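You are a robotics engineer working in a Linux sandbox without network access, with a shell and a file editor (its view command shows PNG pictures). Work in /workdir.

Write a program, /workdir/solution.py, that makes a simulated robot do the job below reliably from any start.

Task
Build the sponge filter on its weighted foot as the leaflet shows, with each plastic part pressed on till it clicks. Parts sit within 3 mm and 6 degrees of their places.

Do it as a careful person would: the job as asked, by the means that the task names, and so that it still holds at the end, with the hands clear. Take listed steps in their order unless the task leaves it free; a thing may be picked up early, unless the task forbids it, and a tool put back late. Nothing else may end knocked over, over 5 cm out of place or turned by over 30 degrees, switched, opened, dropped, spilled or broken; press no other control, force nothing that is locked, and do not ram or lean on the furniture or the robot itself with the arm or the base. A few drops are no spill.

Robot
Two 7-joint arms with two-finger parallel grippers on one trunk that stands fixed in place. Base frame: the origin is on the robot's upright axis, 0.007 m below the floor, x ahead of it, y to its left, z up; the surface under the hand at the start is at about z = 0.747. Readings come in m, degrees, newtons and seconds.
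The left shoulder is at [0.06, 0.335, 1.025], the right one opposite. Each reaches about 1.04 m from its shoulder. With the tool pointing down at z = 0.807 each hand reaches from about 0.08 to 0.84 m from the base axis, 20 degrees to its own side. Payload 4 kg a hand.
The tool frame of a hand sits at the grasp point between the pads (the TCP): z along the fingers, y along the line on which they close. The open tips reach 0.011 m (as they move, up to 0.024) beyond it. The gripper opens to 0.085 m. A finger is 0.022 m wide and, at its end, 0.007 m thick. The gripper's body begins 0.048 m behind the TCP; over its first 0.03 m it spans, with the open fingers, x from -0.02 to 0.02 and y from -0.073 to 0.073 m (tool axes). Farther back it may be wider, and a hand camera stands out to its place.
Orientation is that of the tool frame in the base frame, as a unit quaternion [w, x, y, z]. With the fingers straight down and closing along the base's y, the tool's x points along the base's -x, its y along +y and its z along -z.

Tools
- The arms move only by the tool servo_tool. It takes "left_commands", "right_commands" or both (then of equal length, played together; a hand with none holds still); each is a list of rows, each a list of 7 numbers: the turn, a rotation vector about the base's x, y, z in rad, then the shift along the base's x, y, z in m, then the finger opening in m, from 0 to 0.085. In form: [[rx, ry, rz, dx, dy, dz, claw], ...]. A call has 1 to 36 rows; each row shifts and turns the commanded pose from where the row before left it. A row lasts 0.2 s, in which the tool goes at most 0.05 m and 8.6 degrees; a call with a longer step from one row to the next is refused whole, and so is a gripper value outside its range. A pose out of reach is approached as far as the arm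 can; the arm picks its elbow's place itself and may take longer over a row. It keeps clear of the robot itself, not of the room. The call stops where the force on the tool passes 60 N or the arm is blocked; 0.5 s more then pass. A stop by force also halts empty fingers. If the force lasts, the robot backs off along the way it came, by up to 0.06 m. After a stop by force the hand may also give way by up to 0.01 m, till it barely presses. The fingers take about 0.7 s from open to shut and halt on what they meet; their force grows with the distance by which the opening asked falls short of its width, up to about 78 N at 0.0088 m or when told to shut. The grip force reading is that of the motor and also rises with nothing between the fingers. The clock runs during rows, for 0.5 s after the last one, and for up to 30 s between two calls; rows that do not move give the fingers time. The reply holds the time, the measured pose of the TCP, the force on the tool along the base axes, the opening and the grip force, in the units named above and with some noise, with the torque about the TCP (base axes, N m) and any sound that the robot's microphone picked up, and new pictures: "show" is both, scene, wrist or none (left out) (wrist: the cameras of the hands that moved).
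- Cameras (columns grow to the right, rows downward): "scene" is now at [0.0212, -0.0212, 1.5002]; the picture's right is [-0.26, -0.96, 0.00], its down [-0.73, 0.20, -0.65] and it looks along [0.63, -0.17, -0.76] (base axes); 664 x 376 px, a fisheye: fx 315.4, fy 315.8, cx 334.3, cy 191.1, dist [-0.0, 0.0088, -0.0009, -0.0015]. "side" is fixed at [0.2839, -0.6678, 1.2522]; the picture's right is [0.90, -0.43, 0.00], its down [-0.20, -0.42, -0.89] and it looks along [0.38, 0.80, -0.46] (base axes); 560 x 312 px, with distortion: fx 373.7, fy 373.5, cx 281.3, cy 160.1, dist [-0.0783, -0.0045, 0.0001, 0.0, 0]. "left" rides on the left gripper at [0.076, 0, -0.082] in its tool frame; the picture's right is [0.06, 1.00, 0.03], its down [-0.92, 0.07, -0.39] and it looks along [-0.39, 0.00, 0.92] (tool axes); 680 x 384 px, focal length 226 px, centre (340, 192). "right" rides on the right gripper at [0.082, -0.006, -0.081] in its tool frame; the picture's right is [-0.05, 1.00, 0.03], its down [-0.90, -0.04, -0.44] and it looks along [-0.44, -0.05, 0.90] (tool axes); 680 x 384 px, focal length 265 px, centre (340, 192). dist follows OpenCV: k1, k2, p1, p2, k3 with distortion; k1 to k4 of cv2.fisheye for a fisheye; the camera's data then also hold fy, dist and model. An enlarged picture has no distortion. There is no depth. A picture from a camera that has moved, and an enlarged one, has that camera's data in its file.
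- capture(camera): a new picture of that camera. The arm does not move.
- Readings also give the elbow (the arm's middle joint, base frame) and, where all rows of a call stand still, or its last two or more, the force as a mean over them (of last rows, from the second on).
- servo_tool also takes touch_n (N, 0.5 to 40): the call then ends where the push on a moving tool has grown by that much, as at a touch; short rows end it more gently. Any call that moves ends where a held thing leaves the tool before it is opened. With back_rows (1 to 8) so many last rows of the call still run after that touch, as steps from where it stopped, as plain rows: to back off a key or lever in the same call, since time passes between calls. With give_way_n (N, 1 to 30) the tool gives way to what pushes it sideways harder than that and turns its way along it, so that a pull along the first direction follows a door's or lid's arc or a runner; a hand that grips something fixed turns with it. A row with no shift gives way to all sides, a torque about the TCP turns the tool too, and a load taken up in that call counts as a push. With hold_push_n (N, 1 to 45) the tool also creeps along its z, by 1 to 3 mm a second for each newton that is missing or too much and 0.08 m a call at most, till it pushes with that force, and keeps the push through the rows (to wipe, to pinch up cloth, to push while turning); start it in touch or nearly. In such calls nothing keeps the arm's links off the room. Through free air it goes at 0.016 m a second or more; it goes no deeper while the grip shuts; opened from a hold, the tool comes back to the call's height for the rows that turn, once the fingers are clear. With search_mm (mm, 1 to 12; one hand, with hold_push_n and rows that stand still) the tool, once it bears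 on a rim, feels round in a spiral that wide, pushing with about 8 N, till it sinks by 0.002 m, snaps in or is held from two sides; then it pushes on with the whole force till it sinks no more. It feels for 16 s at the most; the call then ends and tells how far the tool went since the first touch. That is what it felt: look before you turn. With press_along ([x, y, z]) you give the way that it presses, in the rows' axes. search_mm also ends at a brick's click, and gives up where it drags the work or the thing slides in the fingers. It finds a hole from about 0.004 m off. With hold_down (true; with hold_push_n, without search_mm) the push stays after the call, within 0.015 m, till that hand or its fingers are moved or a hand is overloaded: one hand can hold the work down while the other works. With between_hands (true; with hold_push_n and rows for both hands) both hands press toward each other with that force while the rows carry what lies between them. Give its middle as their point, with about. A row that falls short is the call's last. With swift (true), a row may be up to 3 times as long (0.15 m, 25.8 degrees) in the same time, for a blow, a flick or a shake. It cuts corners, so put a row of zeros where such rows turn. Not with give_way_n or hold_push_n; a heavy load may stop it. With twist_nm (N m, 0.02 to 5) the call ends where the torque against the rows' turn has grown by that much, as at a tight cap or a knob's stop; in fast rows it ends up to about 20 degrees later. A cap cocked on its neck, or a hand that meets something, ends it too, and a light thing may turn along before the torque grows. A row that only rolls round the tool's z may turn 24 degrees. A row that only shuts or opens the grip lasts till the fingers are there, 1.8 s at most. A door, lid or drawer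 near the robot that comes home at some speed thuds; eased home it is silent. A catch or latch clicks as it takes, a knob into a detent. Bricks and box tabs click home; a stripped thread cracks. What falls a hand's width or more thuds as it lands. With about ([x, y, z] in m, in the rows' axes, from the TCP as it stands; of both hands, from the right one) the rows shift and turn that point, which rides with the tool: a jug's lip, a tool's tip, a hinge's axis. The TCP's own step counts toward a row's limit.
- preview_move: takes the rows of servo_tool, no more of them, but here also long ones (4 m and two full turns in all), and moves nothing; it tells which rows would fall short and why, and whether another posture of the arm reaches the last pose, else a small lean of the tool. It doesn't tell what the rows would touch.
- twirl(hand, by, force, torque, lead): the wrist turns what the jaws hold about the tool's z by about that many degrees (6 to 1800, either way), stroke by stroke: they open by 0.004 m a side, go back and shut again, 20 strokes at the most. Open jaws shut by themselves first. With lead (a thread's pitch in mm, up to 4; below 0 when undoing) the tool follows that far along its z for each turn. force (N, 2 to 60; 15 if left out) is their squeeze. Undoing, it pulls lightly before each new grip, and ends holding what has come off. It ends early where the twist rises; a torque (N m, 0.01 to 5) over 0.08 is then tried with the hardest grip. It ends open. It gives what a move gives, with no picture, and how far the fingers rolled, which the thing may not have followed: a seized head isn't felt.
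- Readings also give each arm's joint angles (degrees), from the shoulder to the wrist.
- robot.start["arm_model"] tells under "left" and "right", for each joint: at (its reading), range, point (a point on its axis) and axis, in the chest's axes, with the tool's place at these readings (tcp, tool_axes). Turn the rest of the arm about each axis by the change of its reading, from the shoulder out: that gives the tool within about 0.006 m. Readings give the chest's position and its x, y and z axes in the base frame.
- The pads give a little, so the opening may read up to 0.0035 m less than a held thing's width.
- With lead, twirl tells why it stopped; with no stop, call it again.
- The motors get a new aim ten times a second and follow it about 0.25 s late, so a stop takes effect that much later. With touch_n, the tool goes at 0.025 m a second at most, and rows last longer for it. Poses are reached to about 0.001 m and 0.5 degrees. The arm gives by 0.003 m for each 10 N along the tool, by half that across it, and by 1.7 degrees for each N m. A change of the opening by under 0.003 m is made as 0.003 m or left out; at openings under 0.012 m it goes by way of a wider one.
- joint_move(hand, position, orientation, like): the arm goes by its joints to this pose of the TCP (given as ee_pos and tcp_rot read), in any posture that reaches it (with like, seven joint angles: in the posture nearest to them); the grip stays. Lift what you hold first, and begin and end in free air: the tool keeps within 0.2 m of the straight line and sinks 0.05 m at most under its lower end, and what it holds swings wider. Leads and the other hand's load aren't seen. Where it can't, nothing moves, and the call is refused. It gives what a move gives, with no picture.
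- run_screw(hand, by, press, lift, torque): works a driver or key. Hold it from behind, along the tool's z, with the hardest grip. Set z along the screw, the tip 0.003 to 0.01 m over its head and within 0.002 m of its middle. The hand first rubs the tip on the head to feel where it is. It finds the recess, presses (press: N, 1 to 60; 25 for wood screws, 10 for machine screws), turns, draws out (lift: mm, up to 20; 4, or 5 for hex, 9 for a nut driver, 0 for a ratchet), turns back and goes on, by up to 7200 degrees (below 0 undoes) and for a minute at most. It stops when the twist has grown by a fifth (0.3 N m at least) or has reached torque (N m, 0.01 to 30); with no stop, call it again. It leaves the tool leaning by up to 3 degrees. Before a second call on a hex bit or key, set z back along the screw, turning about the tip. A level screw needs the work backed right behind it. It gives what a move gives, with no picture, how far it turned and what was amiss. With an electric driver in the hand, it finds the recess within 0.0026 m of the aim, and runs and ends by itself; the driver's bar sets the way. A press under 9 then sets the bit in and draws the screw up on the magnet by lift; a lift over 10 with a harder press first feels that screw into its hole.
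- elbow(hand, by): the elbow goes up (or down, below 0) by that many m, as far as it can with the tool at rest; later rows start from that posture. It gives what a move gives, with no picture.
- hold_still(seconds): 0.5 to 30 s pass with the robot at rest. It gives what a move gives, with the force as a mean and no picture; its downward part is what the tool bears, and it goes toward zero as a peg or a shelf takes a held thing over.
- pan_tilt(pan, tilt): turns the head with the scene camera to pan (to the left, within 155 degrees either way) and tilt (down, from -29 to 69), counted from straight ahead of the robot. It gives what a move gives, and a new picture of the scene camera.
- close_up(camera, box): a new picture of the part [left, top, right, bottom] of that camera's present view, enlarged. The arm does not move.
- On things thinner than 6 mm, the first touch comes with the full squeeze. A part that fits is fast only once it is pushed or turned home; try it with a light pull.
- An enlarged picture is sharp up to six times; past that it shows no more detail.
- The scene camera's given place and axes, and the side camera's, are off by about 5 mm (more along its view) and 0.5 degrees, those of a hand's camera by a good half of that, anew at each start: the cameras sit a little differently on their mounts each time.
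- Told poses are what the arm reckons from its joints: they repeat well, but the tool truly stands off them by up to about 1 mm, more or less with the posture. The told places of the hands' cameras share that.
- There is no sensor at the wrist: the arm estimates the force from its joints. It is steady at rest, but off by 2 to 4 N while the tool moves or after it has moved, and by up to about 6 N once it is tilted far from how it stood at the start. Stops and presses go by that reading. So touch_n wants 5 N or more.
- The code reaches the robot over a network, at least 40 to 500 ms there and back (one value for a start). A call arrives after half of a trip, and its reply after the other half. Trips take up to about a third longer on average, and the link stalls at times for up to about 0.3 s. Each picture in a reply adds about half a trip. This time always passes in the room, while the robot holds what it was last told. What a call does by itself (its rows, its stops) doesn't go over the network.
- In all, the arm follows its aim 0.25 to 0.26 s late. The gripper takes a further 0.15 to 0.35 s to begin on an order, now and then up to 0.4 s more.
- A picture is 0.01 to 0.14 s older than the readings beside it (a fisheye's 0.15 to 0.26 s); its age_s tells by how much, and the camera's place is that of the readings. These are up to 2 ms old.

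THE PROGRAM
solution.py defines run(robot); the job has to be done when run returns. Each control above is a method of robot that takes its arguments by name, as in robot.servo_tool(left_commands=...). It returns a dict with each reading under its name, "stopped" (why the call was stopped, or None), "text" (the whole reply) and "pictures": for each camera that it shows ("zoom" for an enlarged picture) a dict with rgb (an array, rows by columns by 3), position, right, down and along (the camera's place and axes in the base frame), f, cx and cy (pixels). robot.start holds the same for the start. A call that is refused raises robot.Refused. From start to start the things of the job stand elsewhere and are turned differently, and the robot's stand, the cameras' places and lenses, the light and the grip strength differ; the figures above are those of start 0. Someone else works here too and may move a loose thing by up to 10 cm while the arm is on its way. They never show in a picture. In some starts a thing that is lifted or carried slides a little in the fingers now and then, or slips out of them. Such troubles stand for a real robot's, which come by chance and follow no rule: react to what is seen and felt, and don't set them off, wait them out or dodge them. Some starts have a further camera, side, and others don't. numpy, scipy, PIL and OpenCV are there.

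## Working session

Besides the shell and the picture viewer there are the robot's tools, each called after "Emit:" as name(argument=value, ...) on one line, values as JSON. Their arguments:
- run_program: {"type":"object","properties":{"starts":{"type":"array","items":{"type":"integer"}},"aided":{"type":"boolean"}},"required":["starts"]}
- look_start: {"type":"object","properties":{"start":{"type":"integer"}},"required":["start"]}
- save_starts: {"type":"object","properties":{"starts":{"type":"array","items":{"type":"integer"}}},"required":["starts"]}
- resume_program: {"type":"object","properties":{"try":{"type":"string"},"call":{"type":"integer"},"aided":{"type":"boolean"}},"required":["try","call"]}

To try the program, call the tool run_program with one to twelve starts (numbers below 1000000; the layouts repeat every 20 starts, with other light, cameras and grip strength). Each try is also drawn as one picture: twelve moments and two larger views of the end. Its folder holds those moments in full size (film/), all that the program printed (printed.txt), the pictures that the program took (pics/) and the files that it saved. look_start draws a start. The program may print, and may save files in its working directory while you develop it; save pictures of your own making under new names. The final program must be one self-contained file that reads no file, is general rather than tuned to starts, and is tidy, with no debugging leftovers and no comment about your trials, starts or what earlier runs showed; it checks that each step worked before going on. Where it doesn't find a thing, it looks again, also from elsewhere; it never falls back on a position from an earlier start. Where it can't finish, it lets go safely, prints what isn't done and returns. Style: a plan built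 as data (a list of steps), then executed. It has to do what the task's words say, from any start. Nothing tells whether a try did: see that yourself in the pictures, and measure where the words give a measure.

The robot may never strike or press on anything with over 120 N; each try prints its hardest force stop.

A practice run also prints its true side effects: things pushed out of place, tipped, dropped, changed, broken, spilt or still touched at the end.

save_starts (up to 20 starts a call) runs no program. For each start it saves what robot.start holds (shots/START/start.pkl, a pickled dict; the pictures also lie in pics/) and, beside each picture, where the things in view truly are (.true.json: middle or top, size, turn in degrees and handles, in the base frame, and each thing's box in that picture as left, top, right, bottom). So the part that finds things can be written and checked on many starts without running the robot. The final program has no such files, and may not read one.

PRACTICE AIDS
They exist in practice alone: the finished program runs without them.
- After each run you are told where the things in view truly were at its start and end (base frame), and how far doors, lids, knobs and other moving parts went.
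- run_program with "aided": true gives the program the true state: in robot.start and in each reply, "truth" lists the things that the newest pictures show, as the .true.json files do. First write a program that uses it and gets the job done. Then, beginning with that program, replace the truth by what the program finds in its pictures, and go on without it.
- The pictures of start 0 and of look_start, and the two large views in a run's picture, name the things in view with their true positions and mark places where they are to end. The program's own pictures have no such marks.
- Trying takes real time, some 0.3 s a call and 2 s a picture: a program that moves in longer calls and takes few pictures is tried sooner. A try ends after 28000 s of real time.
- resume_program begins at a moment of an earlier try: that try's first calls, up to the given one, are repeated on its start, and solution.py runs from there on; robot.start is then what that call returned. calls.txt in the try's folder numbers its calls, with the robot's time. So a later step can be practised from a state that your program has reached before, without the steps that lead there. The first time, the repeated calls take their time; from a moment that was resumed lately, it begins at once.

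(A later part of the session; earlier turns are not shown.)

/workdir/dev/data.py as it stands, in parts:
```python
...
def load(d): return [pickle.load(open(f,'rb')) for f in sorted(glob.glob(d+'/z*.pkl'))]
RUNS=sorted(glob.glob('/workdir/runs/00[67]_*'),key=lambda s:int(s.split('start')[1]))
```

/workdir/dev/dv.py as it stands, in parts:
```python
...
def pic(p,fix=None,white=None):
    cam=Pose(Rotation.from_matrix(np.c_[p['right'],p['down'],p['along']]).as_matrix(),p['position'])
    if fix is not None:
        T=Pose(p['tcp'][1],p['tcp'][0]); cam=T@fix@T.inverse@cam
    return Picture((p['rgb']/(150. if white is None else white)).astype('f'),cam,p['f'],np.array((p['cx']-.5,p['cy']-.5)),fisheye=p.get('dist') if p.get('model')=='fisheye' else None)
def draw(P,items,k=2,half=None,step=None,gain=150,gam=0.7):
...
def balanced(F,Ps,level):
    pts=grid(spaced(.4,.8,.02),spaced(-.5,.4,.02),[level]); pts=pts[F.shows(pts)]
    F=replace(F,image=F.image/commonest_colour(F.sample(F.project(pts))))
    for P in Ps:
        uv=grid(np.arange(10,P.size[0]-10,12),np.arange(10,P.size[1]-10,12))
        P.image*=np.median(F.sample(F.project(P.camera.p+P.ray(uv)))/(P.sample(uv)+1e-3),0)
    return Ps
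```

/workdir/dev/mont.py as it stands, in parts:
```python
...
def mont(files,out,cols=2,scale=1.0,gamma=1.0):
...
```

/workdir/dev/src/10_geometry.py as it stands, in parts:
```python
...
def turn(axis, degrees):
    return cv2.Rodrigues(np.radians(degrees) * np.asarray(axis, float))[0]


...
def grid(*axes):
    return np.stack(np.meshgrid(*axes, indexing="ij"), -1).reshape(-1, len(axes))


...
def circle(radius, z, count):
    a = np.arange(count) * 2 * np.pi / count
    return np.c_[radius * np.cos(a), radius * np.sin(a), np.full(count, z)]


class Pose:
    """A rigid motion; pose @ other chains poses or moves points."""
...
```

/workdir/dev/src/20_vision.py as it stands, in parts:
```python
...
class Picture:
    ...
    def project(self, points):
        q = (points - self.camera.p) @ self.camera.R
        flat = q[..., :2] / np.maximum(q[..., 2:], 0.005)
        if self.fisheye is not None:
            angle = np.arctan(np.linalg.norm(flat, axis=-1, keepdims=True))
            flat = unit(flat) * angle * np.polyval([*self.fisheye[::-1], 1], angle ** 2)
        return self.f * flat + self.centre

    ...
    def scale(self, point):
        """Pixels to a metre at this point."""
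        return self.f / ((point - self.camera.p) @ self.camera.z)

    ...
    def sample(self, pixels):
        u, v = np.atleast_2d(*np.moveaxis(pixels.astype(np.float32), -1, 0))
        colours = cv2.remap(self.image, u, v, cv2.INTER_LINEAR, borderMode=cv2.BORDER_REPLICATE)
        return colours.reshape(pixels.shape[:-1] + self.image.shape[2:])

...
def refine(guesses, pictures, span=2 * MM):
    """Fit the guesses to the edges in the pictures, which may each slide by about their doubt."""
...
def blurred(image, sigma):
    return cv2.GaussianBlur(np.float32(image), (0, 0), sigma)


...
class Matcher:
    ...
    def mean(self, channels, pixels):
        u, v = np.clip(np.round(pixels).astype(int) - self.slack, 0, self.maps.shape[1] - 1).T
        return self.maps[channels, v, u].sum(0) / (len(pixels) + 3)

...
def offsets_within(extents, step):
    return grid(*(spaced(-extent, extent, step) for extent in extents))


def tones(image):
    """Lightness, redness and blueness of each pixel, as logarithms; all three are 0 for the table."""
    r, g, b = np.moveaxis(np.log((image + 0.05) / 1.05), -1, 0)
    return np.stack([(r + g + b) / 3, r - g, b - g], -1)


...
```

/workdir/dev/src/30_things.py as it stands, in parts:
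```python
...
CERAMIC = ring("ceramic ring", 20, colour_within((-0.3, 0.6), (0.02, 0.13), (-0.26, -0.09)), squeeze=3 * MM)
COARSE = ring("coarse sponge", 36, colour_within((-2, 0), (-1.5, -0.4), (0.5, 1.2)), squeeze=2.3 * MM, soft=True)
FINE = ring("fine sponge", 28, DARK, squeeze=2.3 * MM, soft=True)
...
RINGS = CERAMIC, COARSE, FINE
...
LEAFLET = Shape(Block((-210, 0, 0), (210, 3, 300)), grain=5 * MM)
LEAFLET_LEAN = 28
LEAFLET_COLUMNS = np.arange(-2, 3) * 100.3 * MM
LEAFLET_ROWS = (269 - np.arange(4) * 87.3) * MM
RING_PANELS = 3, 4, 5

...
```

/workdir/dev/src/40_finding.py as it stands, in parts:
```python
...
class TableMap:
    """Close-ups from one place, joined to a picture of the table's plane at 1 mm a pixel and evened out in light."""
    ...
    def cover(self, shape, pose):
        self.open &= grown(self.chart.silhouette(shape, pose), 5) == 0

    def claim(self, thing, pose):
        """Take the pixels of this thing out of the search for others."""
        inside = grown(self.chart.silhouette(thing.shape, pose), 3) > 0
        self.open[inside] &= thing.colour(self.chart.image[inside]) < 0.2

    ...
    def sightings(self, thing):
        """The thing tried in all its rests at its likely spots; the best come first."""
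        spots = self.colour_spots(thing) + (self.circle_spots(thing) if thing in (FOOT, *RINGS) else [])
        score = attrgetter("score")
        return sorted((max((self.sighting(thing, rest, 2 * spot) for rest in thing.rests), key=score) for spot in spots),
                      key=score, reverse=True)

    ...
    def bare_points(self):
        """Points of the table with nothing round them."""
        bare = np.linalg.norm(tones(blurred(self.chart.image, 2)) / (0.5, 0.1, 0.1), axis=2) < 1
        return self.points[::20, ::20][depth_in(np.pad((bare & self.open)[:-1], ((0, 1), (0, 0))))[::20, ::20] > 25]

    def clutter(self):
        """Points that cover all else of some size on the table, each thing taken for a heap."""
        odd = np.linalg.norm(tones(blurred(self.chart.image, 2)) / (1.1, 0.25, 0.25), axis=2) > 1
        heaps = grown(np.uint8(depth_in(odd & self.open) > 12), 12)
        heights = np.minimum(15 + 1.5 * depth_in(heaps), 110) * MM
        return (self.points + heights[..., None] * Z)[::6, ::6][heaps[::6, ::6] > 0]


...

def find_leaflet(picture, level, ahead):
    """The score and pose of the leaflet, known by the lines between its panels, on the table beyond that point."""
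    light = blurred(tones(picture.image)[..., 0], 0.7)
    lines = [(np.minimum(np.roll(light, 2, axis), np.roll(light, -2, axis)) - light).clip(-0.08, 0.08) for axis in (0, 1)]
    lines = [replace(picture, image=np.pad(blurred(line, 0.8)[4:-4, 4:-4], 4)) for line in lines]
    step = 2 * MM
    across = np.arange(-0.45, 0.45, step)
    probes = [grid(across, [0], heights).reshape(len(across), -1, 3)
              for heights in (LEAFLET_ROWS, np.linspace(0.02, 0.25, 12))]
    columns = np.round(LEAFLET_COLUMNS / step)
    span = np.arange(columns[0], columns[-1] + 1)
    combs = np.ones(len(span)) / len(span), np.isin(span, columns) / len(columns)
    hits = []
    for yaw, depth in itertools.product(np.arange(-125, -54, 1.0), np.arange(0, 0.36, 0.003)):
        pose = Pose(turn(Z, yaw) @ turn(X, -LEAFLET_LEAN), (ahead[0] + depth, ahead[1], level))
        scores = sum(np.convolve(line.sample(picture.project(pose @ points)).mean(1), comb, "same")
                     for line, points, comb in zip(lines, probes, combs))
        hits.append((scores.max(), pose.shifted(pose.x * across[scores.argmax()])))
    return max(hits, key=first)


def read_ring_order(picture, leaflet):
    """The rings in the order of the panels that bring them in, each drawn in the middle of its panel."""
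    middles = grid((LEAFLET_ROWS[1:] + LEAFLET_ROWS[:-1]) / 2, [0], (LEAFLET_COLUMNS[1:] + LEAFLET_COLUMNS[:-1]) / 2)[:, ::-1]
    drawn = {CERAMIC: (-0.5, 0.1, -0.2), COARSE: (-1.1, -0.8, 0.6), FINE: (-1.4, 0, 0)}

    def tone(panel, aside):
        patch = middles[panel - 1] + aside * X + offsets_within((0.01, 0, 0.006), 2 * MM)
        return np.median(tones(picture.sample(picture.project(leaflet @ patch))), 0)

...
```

```bash
cd /workdir; cat dev/base.py dev/dv.py dev/pads.py; cat /tmp/t.py /tmp/t2.py /tmp/t3.py
```

```text
import numpy as np, cv2, pickle, time
from scipy.spatial.transform import Rotation as Rot
A=np.array
def unit(v): v=A(v,float); return v/np.linalg.norm(v)
def q2R(q): return Rot.from_quat([q[1],q[2],q[3],q[0]]).as_matrix()
def R2q(R): q=Rot.from_matrix(R).as_quat(); return [float(q[3]),float(q[0]),float(q[1]),float(q[2])]
def rot(axis,deg): return Rot.from_rotvec(unit(axis)*np.radians(deg)).as_matrix()
DOWN=np.diag([-1.,1,-1]); Z=A([0,0,1.])
LOG=open('log.txt','w')
def log(*a): print(*a,file=LOG,flush=True)
class Bot:
    def __init__(s,robot):
        s.r=robot; s.last=robot.start; s.grip={h:(0.085 if robot.start[h+'_finger_gap']>0.08 else robot.start[h+'_finger_gap']) for h in('left','right')}; s.n=0; s.T={}
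        s.mount={}
        s.note(robot.start)
    def note(s,r):
        if 'left_ee_pos' in r: s.last=r
        for t in r.get('truth',[]) or []:
            s.T[t['name']]=t
        for h in('left','right'):
            p=r.get('pictures',{}).get(h)
            if p is not None and h not in s.mount:
                P,R=s.pose(h); s.mount[h]=(R.T@(p['position']-P),R.T@np.c_[p['right'],p['down'],p['along']],p['f'])
        return r
    def pose(s,h): return A(s.last[h+'_ee_pos']),q2R(s.last[h+'_tcp_rot'])
    def servo(s,h,rows,**k):
        r=s.note(s.r.servo_tool(**{h+'_commands':[[float(x) for x in w] for w in rows]},**k))
        return r
    def move(s,h,p,R=None,grip=None,step=0.04,**k):
        P0,R0=s.pose(h)
        if R is None: R=R0
        if grip is not None: s.grip[h]=grip
        d=A(p)-P0; w=Rot.from_matrix(R@R0.T).as_rotvec()
        n=int(max(1,np.ceil(np.linalg.norm(d)/step),np.ceil(np.degrees(np.linalg.norm(w))/8)))
        rows=[[*(w/n),*(d/n),s.grip[h]]]*n
        for i in range(0,n,36):
            r=s.servo(h,rows[i:i+36],**k)
            if r['stopped']: break
        return r
    def cam(s,h):
        if h not in s.mount: s.note(s.r.capture(camera=h))
        P,R=s.pose(h); m=s.mount[h]; return P+R@m[0],R@m[1],m[2]
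    def zoom(s,h,pt,half,tag=''):
        c,C,f=s.cam(h); q=C.T@(A(pt)-c); u,v=340+f*q[0]/q[2],192+f*q[1]/q[2]; k=max(f*half/q[2],32)
        box=[int(max(0,u-k*1.77)),int(max(0,v-k)),int(min(680,u+k*1.77)),int(min(384,v+k))]
        r=s.note(s.r.close_up(camera=h,box=box)); p=dict(r['pictures']['zoom']); p['hand']=h; p['tcp']=s.pose(h); p['truth']=dict(s.T); p['tag']=tag
        s.n+=1; pickle.dump(p,open(f'z{s.n:03d}.pkl','wb'))
        return p
    def aim(s,h,pt,dist,R):
        c,C,f=s.mount[h]
        return s.move(h,A(pt)-R@C[:,2]*dist-R@c,R)
def orient(heading,tilt,roll=0):
    return rot(Z,heading)@rot([0,1,0],-tilt)@np.diag([1.,-1,-1])@rot(Z,roll)
def fish(p,P):
    q=(A(P)-p['position'])@np.c_[p['right'],p['down'],p['along']]
    r=np.hypot(q[:,0],q[:,1]); t=np.arctan2(r,q[:,2]); k=p['dist']; t=t*(1+k[0]*t**2+k[1]*t**4+k[2]*t**6+k[3]*t**8)
    return np.c_[p['cx']+p['f']*t*q[:,0]/r,p['cy']+p['fy']*t*q[:,1]/r]
def save(b,r,tag,h=None):
    p=dict(list(r['pictures'].values())[0]); p['hand']=h; p['tcp']=b.pose(h) if h else None; p['truth']=dict(b.T); p['tag']=tag
    if h: p['gap']=b.last[h+'_finger_gap']
    b.n+=1; pickle.dump(p,open(f'z{b.n:03d}.pkl','wb')); return p
def st(b,h,tag=''): r=b.last; log(tag,h,r['stopped'],r['time'],r[h+'_ee_pos'],r[h+'_joint angles'],r[h+'_elbow'],r.get(h+" joints allow a turn about the tool's z of"))
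SH={'left':A([0.06,0.335,1.025]),'right':A([0.06,-0.335,1.025])}
class Arm:
    def __init__(s,m,chest):
        R=np.eye(3); t=np.zeros(3); P=[];X=[]
        for a,p,q in zip(m['axis'],m['point'],m['at']):
            P.append(R@p+t); X.append(R@a); r=rot(a,-q); t=t+R@(A(p)-r@p); R=R@r
        s.sign=np.round(np.sum(X,1)); s.S=P[1]+chest; s.l1=P[3][2]-P[1][2]; s.l2=P[5][2]-P[3][2]; s.l3=(R@m['tcp']+t)[2]-P[5][2]
        s.R0=np.round(R@A(m['tool_axes']).T); s.lo,s.hi=A(m['range']).T
    def ik(s,p,R,near=None):
        w=p-R[:,2]*s.l3-s.S; d=np.linalg.norm(w)
        if not 0.262<d<s.l1+s.l2-0.01: return None,1e9
        u=w/d; side=unit(np.cross(Z,u)); up=np.cross(u,side)
        al=np.arccos((s.l1**2+d*d-s.l2**2)/(2*s.l1*d)); q4=np.arccos((d*d-s.l1**2-s.l2**2)/(2*s.l1*s.l2))
        sw=np.radians(np.arange(-60,61,5.))[:,None]
        e=up*np.cos(sw)+side*np.sin(sw); z=u*np.cos(al)+e*np.sin(al); y=np.cross(e,u)
        U=np.stack([np.cross(y,z),y,z],2)
        Wm=np.swapaxes(U@rot([0,1,0],np.degrees(q4)),1,2)@R@s.R0.T
        def zyz(M,k): return np.c_[np.arctan2(k*M[:,1,2],k*M[:,0,2]),k*np.arccos(np.clip(M[:,2,2],-1,1)),np.arctan2(k*M[:,2,1],-k*M[:,2,0])]
        Q=np.degrees(np.vstack([np.c_[zyz(U,a),np.full(len(sw),q4),zyz(Wm,b)] for a in(1,-1) for b in(1,-1)]))*s.sign
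        mg=np.minimum(Q-s.lo,s.hi-Q)
        c=(np.degrees(np.tile(sw[:,0],4))/40)**2+((Q[:,[0,2,4]]/120)**2).sum(1)+(np.clip(25-mg,0,None)**2).sum(1)/150+1e9*(mg.min(1)<5)+np.clip(20-abs(Q[:,5]),0,None)**2/400
        i=c.argmin(); return Q[i],c[i]
def jm(b,h,p,R,tag=''):
    arm=Arm(b.r.start['arm_model'][h],A(b.r.start['chest position']))
    q,c=arm.ik(A(p),R)
    if c>1e8: log('no ik',p); return False
    t=time.time()
    try: b.note(b.r.joint_move(hand=h,position=[float(x) for x in p],orientation=R2q(R),like=[float(x) for x in q]))
    except b.r.Refused as e: log('refused',e); return False
    P,R1=b.pose(h)
    log(tag,h,b.last['stopped'],b.last['time'],round(time.time()-t,1),np.round(q),np.round(b.last[h+'_joint angles']-q),np.round((P-p)*1000,1),round(np.degrees(Rot.from_matrix(R1@R.T).magnitude()),2))
    return True
import sys,glob,pickle,time; sys.path.insert(0,'/workdir/dev')
for f in sorted(glob.glob('/workdir/dev/src/*.py')): exec(compile(open(f).read(),f,'exec'))
from data import *; from mont import mont
np.set_printoptions(precision=2,suppress=True,linewidth=200)
def pic(p,fix=None,white=None):
    cam=Pose(Rotation.from_matrix(np.c_[p['right'],p['down'],p['along']]).as_matrix(),p['position'])
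    if fix is not None:
        T=Pose(p['tcp'][1],p['tcp'][0]); cam=T@fix@T.inverse@cam
    return Picture((p['rgb']/(150. if white is None else white)).astype('f'),cam,p['f'],np.array((p['cx']-.5,p['cy']-.5)),fisheye=p.get('dist') if p.get('model')=='fisheye' else None)
def draw(P,items,k=2,half=None,step=None,gain=150,gam=0.7):
    im=cv2.resize((255*np.clip(P.image*gain/255,0,1)**gam).astype('uint8')[...,::-1],None,fx=k,fy=k,interpolation=cv2.INTER_CUBIC if k>=1 else cv2.INTER_AREA)
    for s,pose in items:
        _,px,_=P.outline(s,pose,step or 5/k/P.scale(pose@s.middle))
        for u in px: cv2.circle(im,tuple(np.round(((u+.5)*k-.5)*16).astype(int)),10,(255,0,255),-1,cv2.LINE_AA,4)
    if half:
        s,pose=items[0]; c=P.project(pose@s.middle)*k
        im=cv2.getRectSubPix(im,(2*half,2*half),tuple(map(float,c)))
    return im
import os
if os.path.exists('/workdir/v/a.png'): os.remove('/workdir/v/a.png')

NAMES={'weighted filter foot':FOOT,**{p.name:p for p in PARTS[1:]}}
def balanced(F,Ps,level):
    pts=grid(spaced(.4,.8,.02),spaced(-.5,.4,.02),[level]); pts=pts[F.shows(pts)]
    F=replace(F,image=F.image/commonest_colour(F.sample(F.project(pts))))
    for P in Ps:
        uv=grid(np.arange(10,P.size[0]-10,12),np.arange(10,P.size[1]-10,12))
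        P.image*=np.median(F.sample(F.project(P.camera.p+P.ray(uv)))/(P.sample(uv)+1e-3),0)
    return Ps
exec(open('/workdir/dev/dv.py').read())
def pads(g=42.65,t1=1.55,t2=6.6,z0=-26.5,z1=11,w=11):
    P=[]
    for s in(-1,1):
        L=[((w,s*(g+t),z0),(w,s*(g+t),z1-7)) for t in(0,t1,t2)]+[((-w,s*g,z0),(-w,s*g,z1-7)),((w,s*g,z0),(w,s*(g+t2),z0)),((w,s*g,z0),(-w,s*g,z0)),((4,s*g,z1),(-4,s*g,z1))]
        P.append(Block((-w,s*g,z0),(w,s*(g+t2),z1),L))
    return Shape(*P)
def fitpads(S,ps):
    T=Pose(ps[0]['tcp'][1],ps[0]['tcp'][0]); Ps=[pic(p) for p in ps]
    c=T@S.middle; v=unit(c-Ps[0].camera.p); F=np.array([T.y,unit(np.cross(v,T.y))])
    off=grid(spaced(-.011,.011,.0004),spaced(-.011,.011,.0004))@F
    hits=sorted((search(S,Ps,c+v*d,[T.R],off,pixel=.4*MM)[0] for d in spaced(-.021,.021,.0015)),key=lambda h:-h[0])
    pose,sup=max((refine(S,h[1],Ps,shift=0.005,swing=1,span=1.5*MM) for h in hits[:5]),key=lambda r:r[1])
    pose,sup=max((refine(S,pose.shifted(pose.z*k*MM),Ps,shift=0.005,swing=1,span=.7*MM) for k in range(-4,5)),key=lambda r:r[1])
    return T,Ps,pose,sup
if __name__=='__main__':
  out=[];E=[]
  for d in RUNS:
    D=load(d)
    for h in('left','right'):
        S=pads()
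        T,Ps,pose,sup=fitpads(S,[p for p in D if p['tag']=='finger' and p['hand']==h])
        e=T.inverse@pose; E.append(np.r_[e.p*1000,np.degrees(Rotation.from_matrix(e.R).as_rotvec()),sup]); print(d[-7:],h,E[-1])
        if len(out)<4: out+= [draw(P,[(S,pose)],1) for P in Ps]
  print(np.mean(E,0),np.std(E,0))
  mont(out,'v/a.png',2)
exec(open('/workdir/dev/dv.py').read())
res={}
for d in RUNS[int(sys.argv[1])::2]:
    t0=time.time()
    D=load(d); T=D[-1]['truth']; level=T['weighted filter foot']['foot_top_z'][0]
    Ps=balanced(pic([p for p in D if p['tag']=='scene'][0]),[pic(p) for p in D if p['tag'] in('tile','leaflet')],level)
    M=TableMap(Ps[:3],level); line=d[-7:]; t1=time.time()
    f=M.sightings(FOOT)[0]; off=f.pose@FOOT.shape.middle-T['weighted filter foot']['centre']
    sc,L=find_leaflet(Ps[3],level,f.pose.p); M.cover(LEAFLET,L); t2=time.time()
    if 'sponge filter leaflet' in T:
        q=T['sponge filter leaflet']; e=np.array(q['centre'])-turn(Z,q['yaw'])[:,1]*.0965-(L.p-off); line+=' L %.3f %d %d %d'%(sc,e[0]*1e3,e[1]*1e3,heading_of(L.x)-q['yaw'])
    line+=' '+str(read_ring_order(Ps[3],L)==RINGS)[0]
    for th in (*PARTS,*BOARDS):
        S=M.sightings(th)
        if not S: line+=' |%s NONE'%th.name; continue
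        M.claim(th,S[0].pose)
        names=[n for n in T if (n.endswith('board') if th in BOARDS else NAMES.get(n) is th)]
        e=min(np.linalg.norm((S[0].pose@th.shape.middle-off-T[n]['centre'])[:2]) for n in names)
        line+=' |%s %d %.2f/%.2f'%(th.name.split()[-1][:3],e*1000,S[0].score,S[1].score if len(S)>1 else 0)
        res[d,names[0]]=(S[0].pose.R,S[0].pose.p-off,S[0].eye-off)
    print(line.replace('0.','.'),'%.1f %.1f %.1f'%(t1-t0,t2-t1,time.time()-t2),flush=True)
pickle.dump(res,open('/tmp/sight%s.pkl'%sys.argv[1],'wb'))
exec(open('/workdir/dev/dv.py').read())
FIX={k:Pose(*v) for k,v in pickle.load(open('/workdir/dev/fix.pkl','rb')).items()}
S=pickle.load(open('/tmp/sight%s.pkl'%sys.argv[1],'rb')); PP=pickle.load(open('/workdir/dev/poses.pkl','rb'))
for d in RUNS[int(sys.argv[1])::2]:
    D=load(d); T=D[-1]['truth']; level=T['weighted filter foot']['foot_top_z'][0]; line=d[-7:]; t0=time.time()
    for n,th in NAMES.items():
        ps=[p for p in D if p['tag']==n][:2]; h=ps[0]['hand']
        Ps=[pic(p,FIX[d,h]) for p in ps]
        for P in Ps:
            P.doubt=1.8*MM
            uv=grid(np.arange(10,670,12),np.arange(10,374,12)); w=P.on_level(uv,level); on=np.zeros(len(w),bool)
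            for bn in('tube board','sponge board'): on|=(abs((w-T[bn]['centre'])@turn(Z,T[bn]['yaw']))<(.08,.105,1)).all(1)
            free=P.silhouette(th.shape,Pose(*PP[n,d][:2]))[uv[:,1],uv[:,0]]==0
            P.image/=commonest_colour(P.sample(uv[free])/np.where(on[free,None],np.exp(-.37+np.array([.17,0,-.27])),1)).astype('f')
        R,p,eye=S[d,n]; pose=measured_pose(th,Sighting(0,Pose(R,p),eye),Ps,level)
        if pose is None: line+=' |%s NONE'%n; [cv2.imwrite('/tmp/f_%s_%s_%d.png'%(d[-2:],n[-4:],k),draw(P,[(th.shape,Pose(R,p))],1,half=190)) for k,P in enumerate(Ps)]; continue
        f=refine([Fit(th.shape,pose)],Ps)[0]; q=Pose(*PP[n,d][:2]); a=angle_between(q.z,pose.z)
        if th.reversible: a=min(a,180-a)
        if not th.round: a=max(a,angle_between(q.x,pose.x))
        line+=' |%.1f %d %.2f'%(np.linalg.norm(pose@th.shape.middle-q@th.shape.middle)*1000,a,merit(th,f,Ps))
    print(line.replace('0.','.'),'%.0f'%(time.time()-t0),flush=True)
exec(open('/workdir/dev/dv.py').read())
out=[]
for d in RUNS[:3]:
    D=load(d); T=D[-1]['truth']; level=T['weighted filter foot']['foot_top_z'][0]
    P=balanced(pic([p for p in D if p['tag']=='scene'][0]),[pic(p) for p in D if p['tag'] in('leaflet',)],level)[0]
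    sc,L=find_leaflet(P,level,T['weighted filter foot']['centre']); print(sc,P.f); out.append(draw(P,[(LEAFLET,L)],.7))
mont(out,'v/a.png',3)
```

```bash
cd /workdir; cat dev/data.py dev/mont.py; cat dev/e3.py
```

```text
import glob,pickle,cv2,numpy as np
def load(d): return [pickle.load(open(f,'rb')) for f in sorted(glob.glob(d+'/z*.pkl'))]
RUNS=sorted(glob.glob('/workdir/runs/00[67]_*'),key=lambda s:int(s.split('start')[1]))
import sys,cv2,numpy as np
def mont(files,out,cols=2,scale=1.0,gamma=1.0):
    ims=[cv2.imread(f) if isinstance(f,str) else f for f in files]
    if scale!=1: ims=[cv2.resize(i,None,fx=scale,fy=scale,interpolation=cv2.INTER_AREA if scale<1 else cv2.INTER_CUBIC) for i in ims]
    h=max(i.shape[0] for i in ims); w=max(i.shape[1] for i in ims)
    rows=(len(ims)+cols-1)//cols
    M=np.zeros((rows*h,cols*w,3),np.uint8)
    for k,i in enumerate(ims):
        M[k//cols*h:k//cols*h+i.shape[0],k%cols*w:k%cols*w+i.shape[1]]=i
    if gamma!=1: M=(255*(M/255.)**gamma).astype(np.uint8)
    cv2.imwrite(out,M)
if __name__=='__main__':
    mont(sys.argv[5:],sys.argv[1],int(sys.argv[2]),float(sys.argv[3]),float(sys.argv[4]))
def run(robot):
    b=Bot(robot)
    lvl=b.T['weighted filter foot']['centre'][2]-.014
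    jm(b,'right',[0.66,-0.08,1.0],orient(0,60)); jm(b,'left',[0.56,0.2,1.0],orient(-90,90))
    for g in(.085,.02):
        b.grip['right']=g; b.servo('right',[[0]*6+[g]]); p=b.zoom('left',[0.56,-0.08,1.07],.11); log(b.pose('right'))
    jm(b,'right',[0.66,-0.08,1.0],orient(0,60,90))
    for g in(.085,.02):
        b.grip['right']=g; b.servo('right',[[0]*6+[g]]); p=b.zoom('left',[0.58,-0.08,1.05],.11); log(b.pose('right'))
    jm(b,'left',[0.5,0.44,1.05],orient(0,50))
    h='right'; b.grip[h]=0; out=[]
    for tilt in(70,45,20):
        R=orient(50,tilt); jm(b,h,[0.46,0.0,lvl+.06],R); b.move(h,[0.46,0,lvl],R,touch_n=5,step=.004)
        P0,R0=b.pose(h); rows=[]
        for k in range(6):
            dF=-Z*6; r=R[:,2]*.156; w=.03*np.cross(r,dF); d=.00015*dF+.00015*R[:,2]*(R[:,2]@dF)+np.cross(w,r)
            rows.append([*w,*d,0]); b.servo(h,[rows[-1]]); P,R1=b.pose(h)
            log(tilt,k,np.round((P-P0)*1000,1),np.round(np.degrees(Rot.from_matrix(R1@R0.T).as_rotvec())@R,2),b.last[h+'_contact_force'],np.round(A(b.last[h+'_wrist_torque'])@R,2),b.last['stopped'])
        b.servo(h,(-A(rows)).tolist()); P,R1=b.pose(h); log('back',np.round((P-P0)*1000,1),b.last[h+'_contact_force'])
        b.move(h,P+Z*.06)
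```

```bash
cd /workdir; ls /tmp/f_*; python3 dev/mont.py v/a.png 6 0.7 1 /tmp/f_*.png
```

```text
/tmp/f_11_foot_0.png
/tmp/f_11_foot_1.png
/tmp/f_t0_pout_0.png
/tmp/f_t0_pout_1.png
/tmp/f_t1_foot_0.png
/tmp/f_t1_foot_1.png
/tmp/f_t3_tube_0.png
/tmp/f_t3_tube_1.png
/tmp/f_t4_foot_0.png
/tmp/f_t4_foot_1.png
/tmp/f_t8_pout_0.png
/tmp/f_t8_pout_1.png
```

View /workdir/v/a.png

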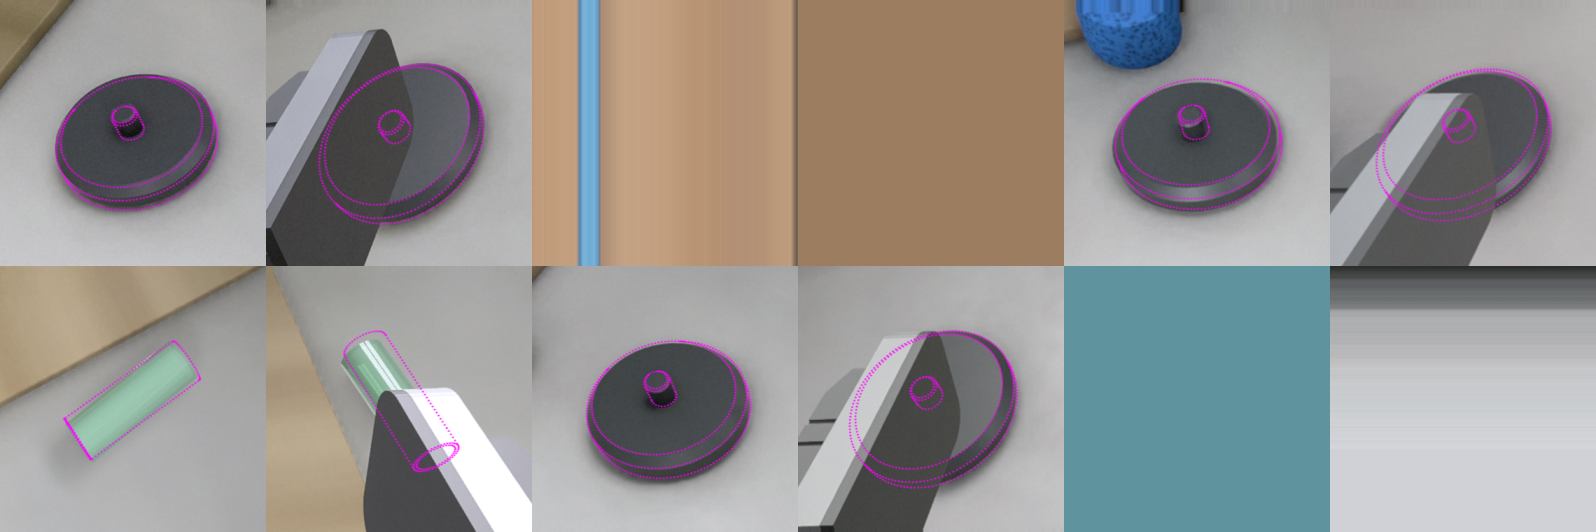

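```bash
cd /workdir; cat > /tmp/t3.py <<'E'
exec(open('/workdir/dev/dv.py').read())
out=[]
for d in RUNS[:4]:
    D=load(d); T=D[-1]['truth']; level=T['weighted filter foot']['foot_top_z'][0]
    P=balanced(pic([p for p in D if p['tag']=='scene'][0]),[pic(p) for p in D if p['tag'] in('leaflet',)],level)[0]
    print(P.size,P.f); out.append(draw(P,[],1))
mont(out,'v/a.png',2)
E
OMP_NUM_THREADS=1 python3 /tmp/t3.py
```

```text
[664 664] 1115.8
[664 664] 1081.7
[664 664] 1112.4
[664 664] 1076.2
```

View /workdir/v/a.png

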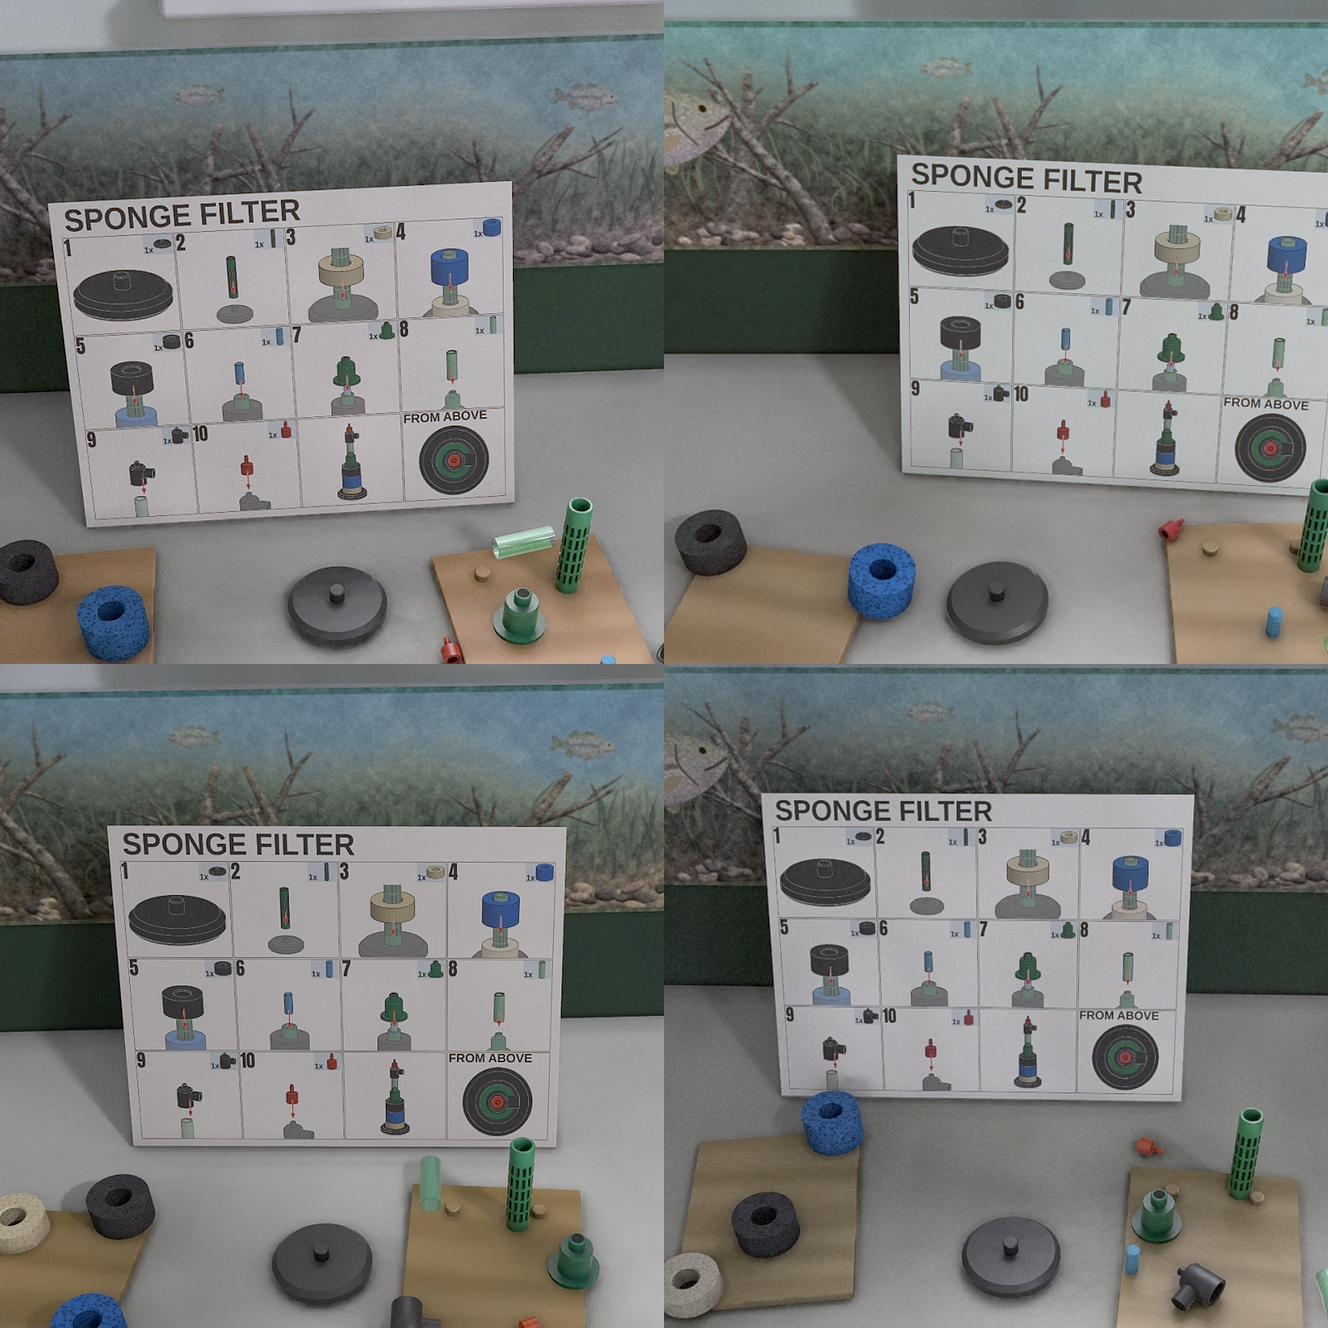

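```bash
cd /workdir; python3 - <<'E'
s=open('dev/src/40_finding.py').read()
i=s.index('def find_leaflet')
s=s[:i]+'''def find_leaflet(picture, level, ahead):
    """The leaflet's pose on the table beyond that point, or None. It is known by its dark first and last drawings."""
    light = replace(picture, image=blurred(tones(picture.image)[..., 0], 4 * MM * picture.scale(ahead)))
    ink = (PANELS[[0, -1], None] + offsets_within((0.025, 0, 0), 0.025) - 0.015 * Z).reshape(-1, 3)
    paper = (PANELS[1:-1, None] + grid((-0.034, 0.034), [0], (-0.015, 0.008))).reshape(-1, 3)
    places = grid(ahead[0] + np.arange(0, 0.4, 0.008), ahead[1] + np.arange(-0.3, 0.3, 0.008), [level])
    hits = []
    for yaw in range(-126, -53, 3):
        R = turn(Z, yaw) @ turn(X, -LEAFLET_LEAN)
        dark, white = (light.sample(picture.project(places[:, None] + probes @ R.T)) for probes in (ink, paper))
        scores = white.mean(1) - 2 * white.std(1) - dark.mean(1) - dark.std(1)
        hits.append((scores.max(), Pose(R, places[scores.argmax()])))
    score, pose = max(hits, key=first)
    if score < 0.4:
        return None
    return refine([Fit(LEAFLET, pose, np.array([0.02, 0.02, 0.005]), np.array([1, 1, 5]))], [picture], 8 * MM)[0].pose


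def read_ring_order(picture, leaflet):
    """The rings in the order of the panels that bring them in, each drawn in the middle of its panel."""
    drawn = {CERAMIC: (-0.5, 0.1, -0.2), COARSE: (-1.1, -0.8, 0.6), FINE: (-1.4, 0, 0)}

    def tone(panel, aside):
        patch = PANELS[panel - 1] + aside * X + offsets_within((0.01, 0, 0.006), 2 * MM)
        return np.median(tones(picture.sample(picture.project(leaflet @ patch))), 0)

    seen = np.array([tone(panel, 0) - tone(panel, -0.036) for panel in RING_PANELS])
    return min(itertools.permutations(RINGS), key=lambda order: ((seen - [drawn[part] for part in order]) ** 2).sum())
'''
open('dev/src/40_finding.py','w').write(s)
s=open('dev/src/30_things.py').read()
s=s.replace('''LEAFLET_COLUMNS = np.arange(-2, 3) * 100.3 * MM
LEAFLET_ROWS = (269 - np.arange(4) * 87.3) * MM
''','''PANELS = np.array([(x, 0, z) for z in (225, 138, 51) for x in (-150, -50, 50, 150)]) * MM
''')
open('dev/src/30_things.py','w').write(s)
E
sed -i 's/sc,L=find_leaflet/sc=0;L=find_leaflet/' /tmp/t.py
export OMP_NUM_THREADS=1; (python3 /tmp/t.py 0 > /tmp/o0 2>&1 &  python3 /tmp/t.py 1 > /tmp/o1 2>&1; wait); cat /tmp/o0 /tmp/o1 | sed -E 's/ \.[0-9]+\/[0-9.]+//g; s/ 1\.[0-9]+\/[0-9.]+//g'
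```

```text
_start0 L .000 -8 0 0 T |foo 0 |spo 2 |spo 3 |rin 4 |cor 6 |cap 6 |spo 3 |tub 5 |sto 8 |inl 1 |boa 5 |boa 9 0.5 0.4 3.8
_start2 L .000 -20 -4 0 T |foo 0 |spo 4 |spo 6 |rin 7 |cor 5 |cap 4 |spo 7 |tub 5 |sto 2 |inl 3 |boa 1 |boa 3 0.4 0.4 3.6
_start4 L .000 -19 11 5 T |foo 0 |spo 5 |spo 2 |rin 4 |cor 7 |cap 5 |spo 11 |tub 5 |sto 6 |inl 3 |boa 3 |boa 3 0.4 0.4 3.6
_start7 L .000 -2 0 0 T |foo 0 |spo 7 |spo 7 |rin 7 |cor 1 |cap 2 |spo 11 |tub 9 |sto 4 |inl 0 |boa 6 |boa 3 0.3 0.4 3.7
start11 L .000 -11 -3 0 T |foo 0 |spo 3 |spo 15 |rin 3 |cor 7 |cap 5 |spo 8 |tub 7 |sto 6 |inl 6 |boa 6 |boa 6 0.3 0.4 3.7
start14 L .000 -16 6 2 T |foo 0 |spo 0 |spo 5 |rin 6 |cor 2 |cap 3 |spo 8 |tub 1 |sto 3 |inl 3 |boa 2 |boa 3 0.4 0.4 3.6
start18 L .000 -19 13 5 T |foo 0 |spo 8 |spo 7 |rin 6 |cor 4 |cap 3 |spo 12 |tub 3 |sto 3 |inl 2 |boa 1 |boa 2 0.3 0.4 3.8
_start1 L .000 -15 5 0 T |foo 0 |spo 0 |spo 9 |rin 7 |cor 6 |cap 2 |spo 6 |tub 4 |sto 4 |inl 4 |boa 5 |boa 6 0.4 0.4 3.7
_start3 L .000 -10 0 0 T |foo 0 |spo 0 |spo 1 |rin 2 |cor 8 |cap 5 |spo 12 |tub 0 |sto 4 |inl 1 |boa 3 |boa 8 0.5 0.4 3.8
_start5 L .000 -18 8 1 T |foo 0 |spo 8 |spo 6 |rin 5 |cor 5 |cap 2 |spo 10 |tub 4 |sto 6 |inl 4 |boa 1 |boa 2 0.3 0.4 3.4
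_start8 L .000 -21 0 5 T |foo 0 |spo 5 |spo 2 |rin 1 |cor 10 |cap 5 |spo 478 |tub 5 |sto 7 |inl 5 |boa 2 |boa 5 0.4 0.4 3.6
start12 L .000 -21 -1 1 T |foo 0 |spo 3 |spo 3 |rin 3 |cor 5 |cap 3 |spo 11 |tub 4 |sto 4 |inl 5 |boa 4 |boa 2 0.4 0.4 3.6
start16 L .000 -22 -5 0 T |foo 0 |spo 2 |spo 9 |rin 6 |cor 6 |cap 2 |spo 10 |tub 3 |sto 4 |inl 2 |boa 5 |boa 2 0.4 0.4 3.6
start19 L .000 -1 -1 0 T |foo 0 |spo 2 |spo 1 |rin 1 |cor 5 |cap 4 |spo 6 |tub 5 |sto 0 |inl 4 |boa 3 |boa 6 0.4 0.4 3.6
```

```bash
cd /workdir; cat > /tmp/t3.py <<'E'
exec(open('/workdir/dev/dv.py').read())
out=[]
for d in [RUNS[7],RUNS[0]]:
    D=load(d); T=D[-1]['truth']; level=T['weighted filter foot']['foot_top_z'][0]
    Ps=balanced(pic([p for p in D if p['tag']=='scene'][0]),[pic(p) for p in D if p['tag'] in('tile','leaflet')],level)
    M=TableMap(Ps[:3],level); f=M.sightings(FOOT)[0]; L=find_leaflet(Ps[3],level,f.pose.p); M.cover(LEAFLET,L); it=[(LEAFLET,L)]
    for th in (*PARTS,*BOARDS):
        S=M.sightings(th); M.claim(th,S[0].pose); it.append((th.shape,S[0].pose))
        if th is SPOUT: print([(round(s.score,2),s.pose.p) for s in S],T['outlet spout']['centre'])
    for s,p in it: M.cover(s,p)
    im=draw(M.chart,it,.8,step=.004)
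    for p in M.chart.project(M.bare_points()): cv2.circle(im,tuple((p*.8).astype(int)),2,(0,255,0),-1)
    c=M.clutter(); c[:,2]=level
    for p in M.chart.project(c): cv2.circle(im,tuple((p*.8).astype(int)),1,(0,0,255),-1)
    out.append(im)
mont(out,'v/a.png',1)
E
OMP_NUM_THREADS=1 python3 /tmp/t3.py
```

```text
[(np.float32(0.64), array([ 0.6 , -0.66,  0.76])), (np.float32(0.63), array([ 0.8 , -0.2 ,  0.76])), (np.float32(0.55), array([ 0.55, -0.79,  0.76])), (np.float32(0.53), array([ 0.89, -0.32,  0.76]))] [0.791, -0.214, 0.757]
[(np.float32(0.68), array([ 0.63, -0.26,  0.76])), (np.float32(0.61), array([0.61, 0.63, 0.76])), (np.float32(0.56), array([ 0.55, -0.76,  0.76])), (np.float32(0.54), array([ 0.79, -0.36,  0.76]))] [0.627, -0.271, 0.761]
```

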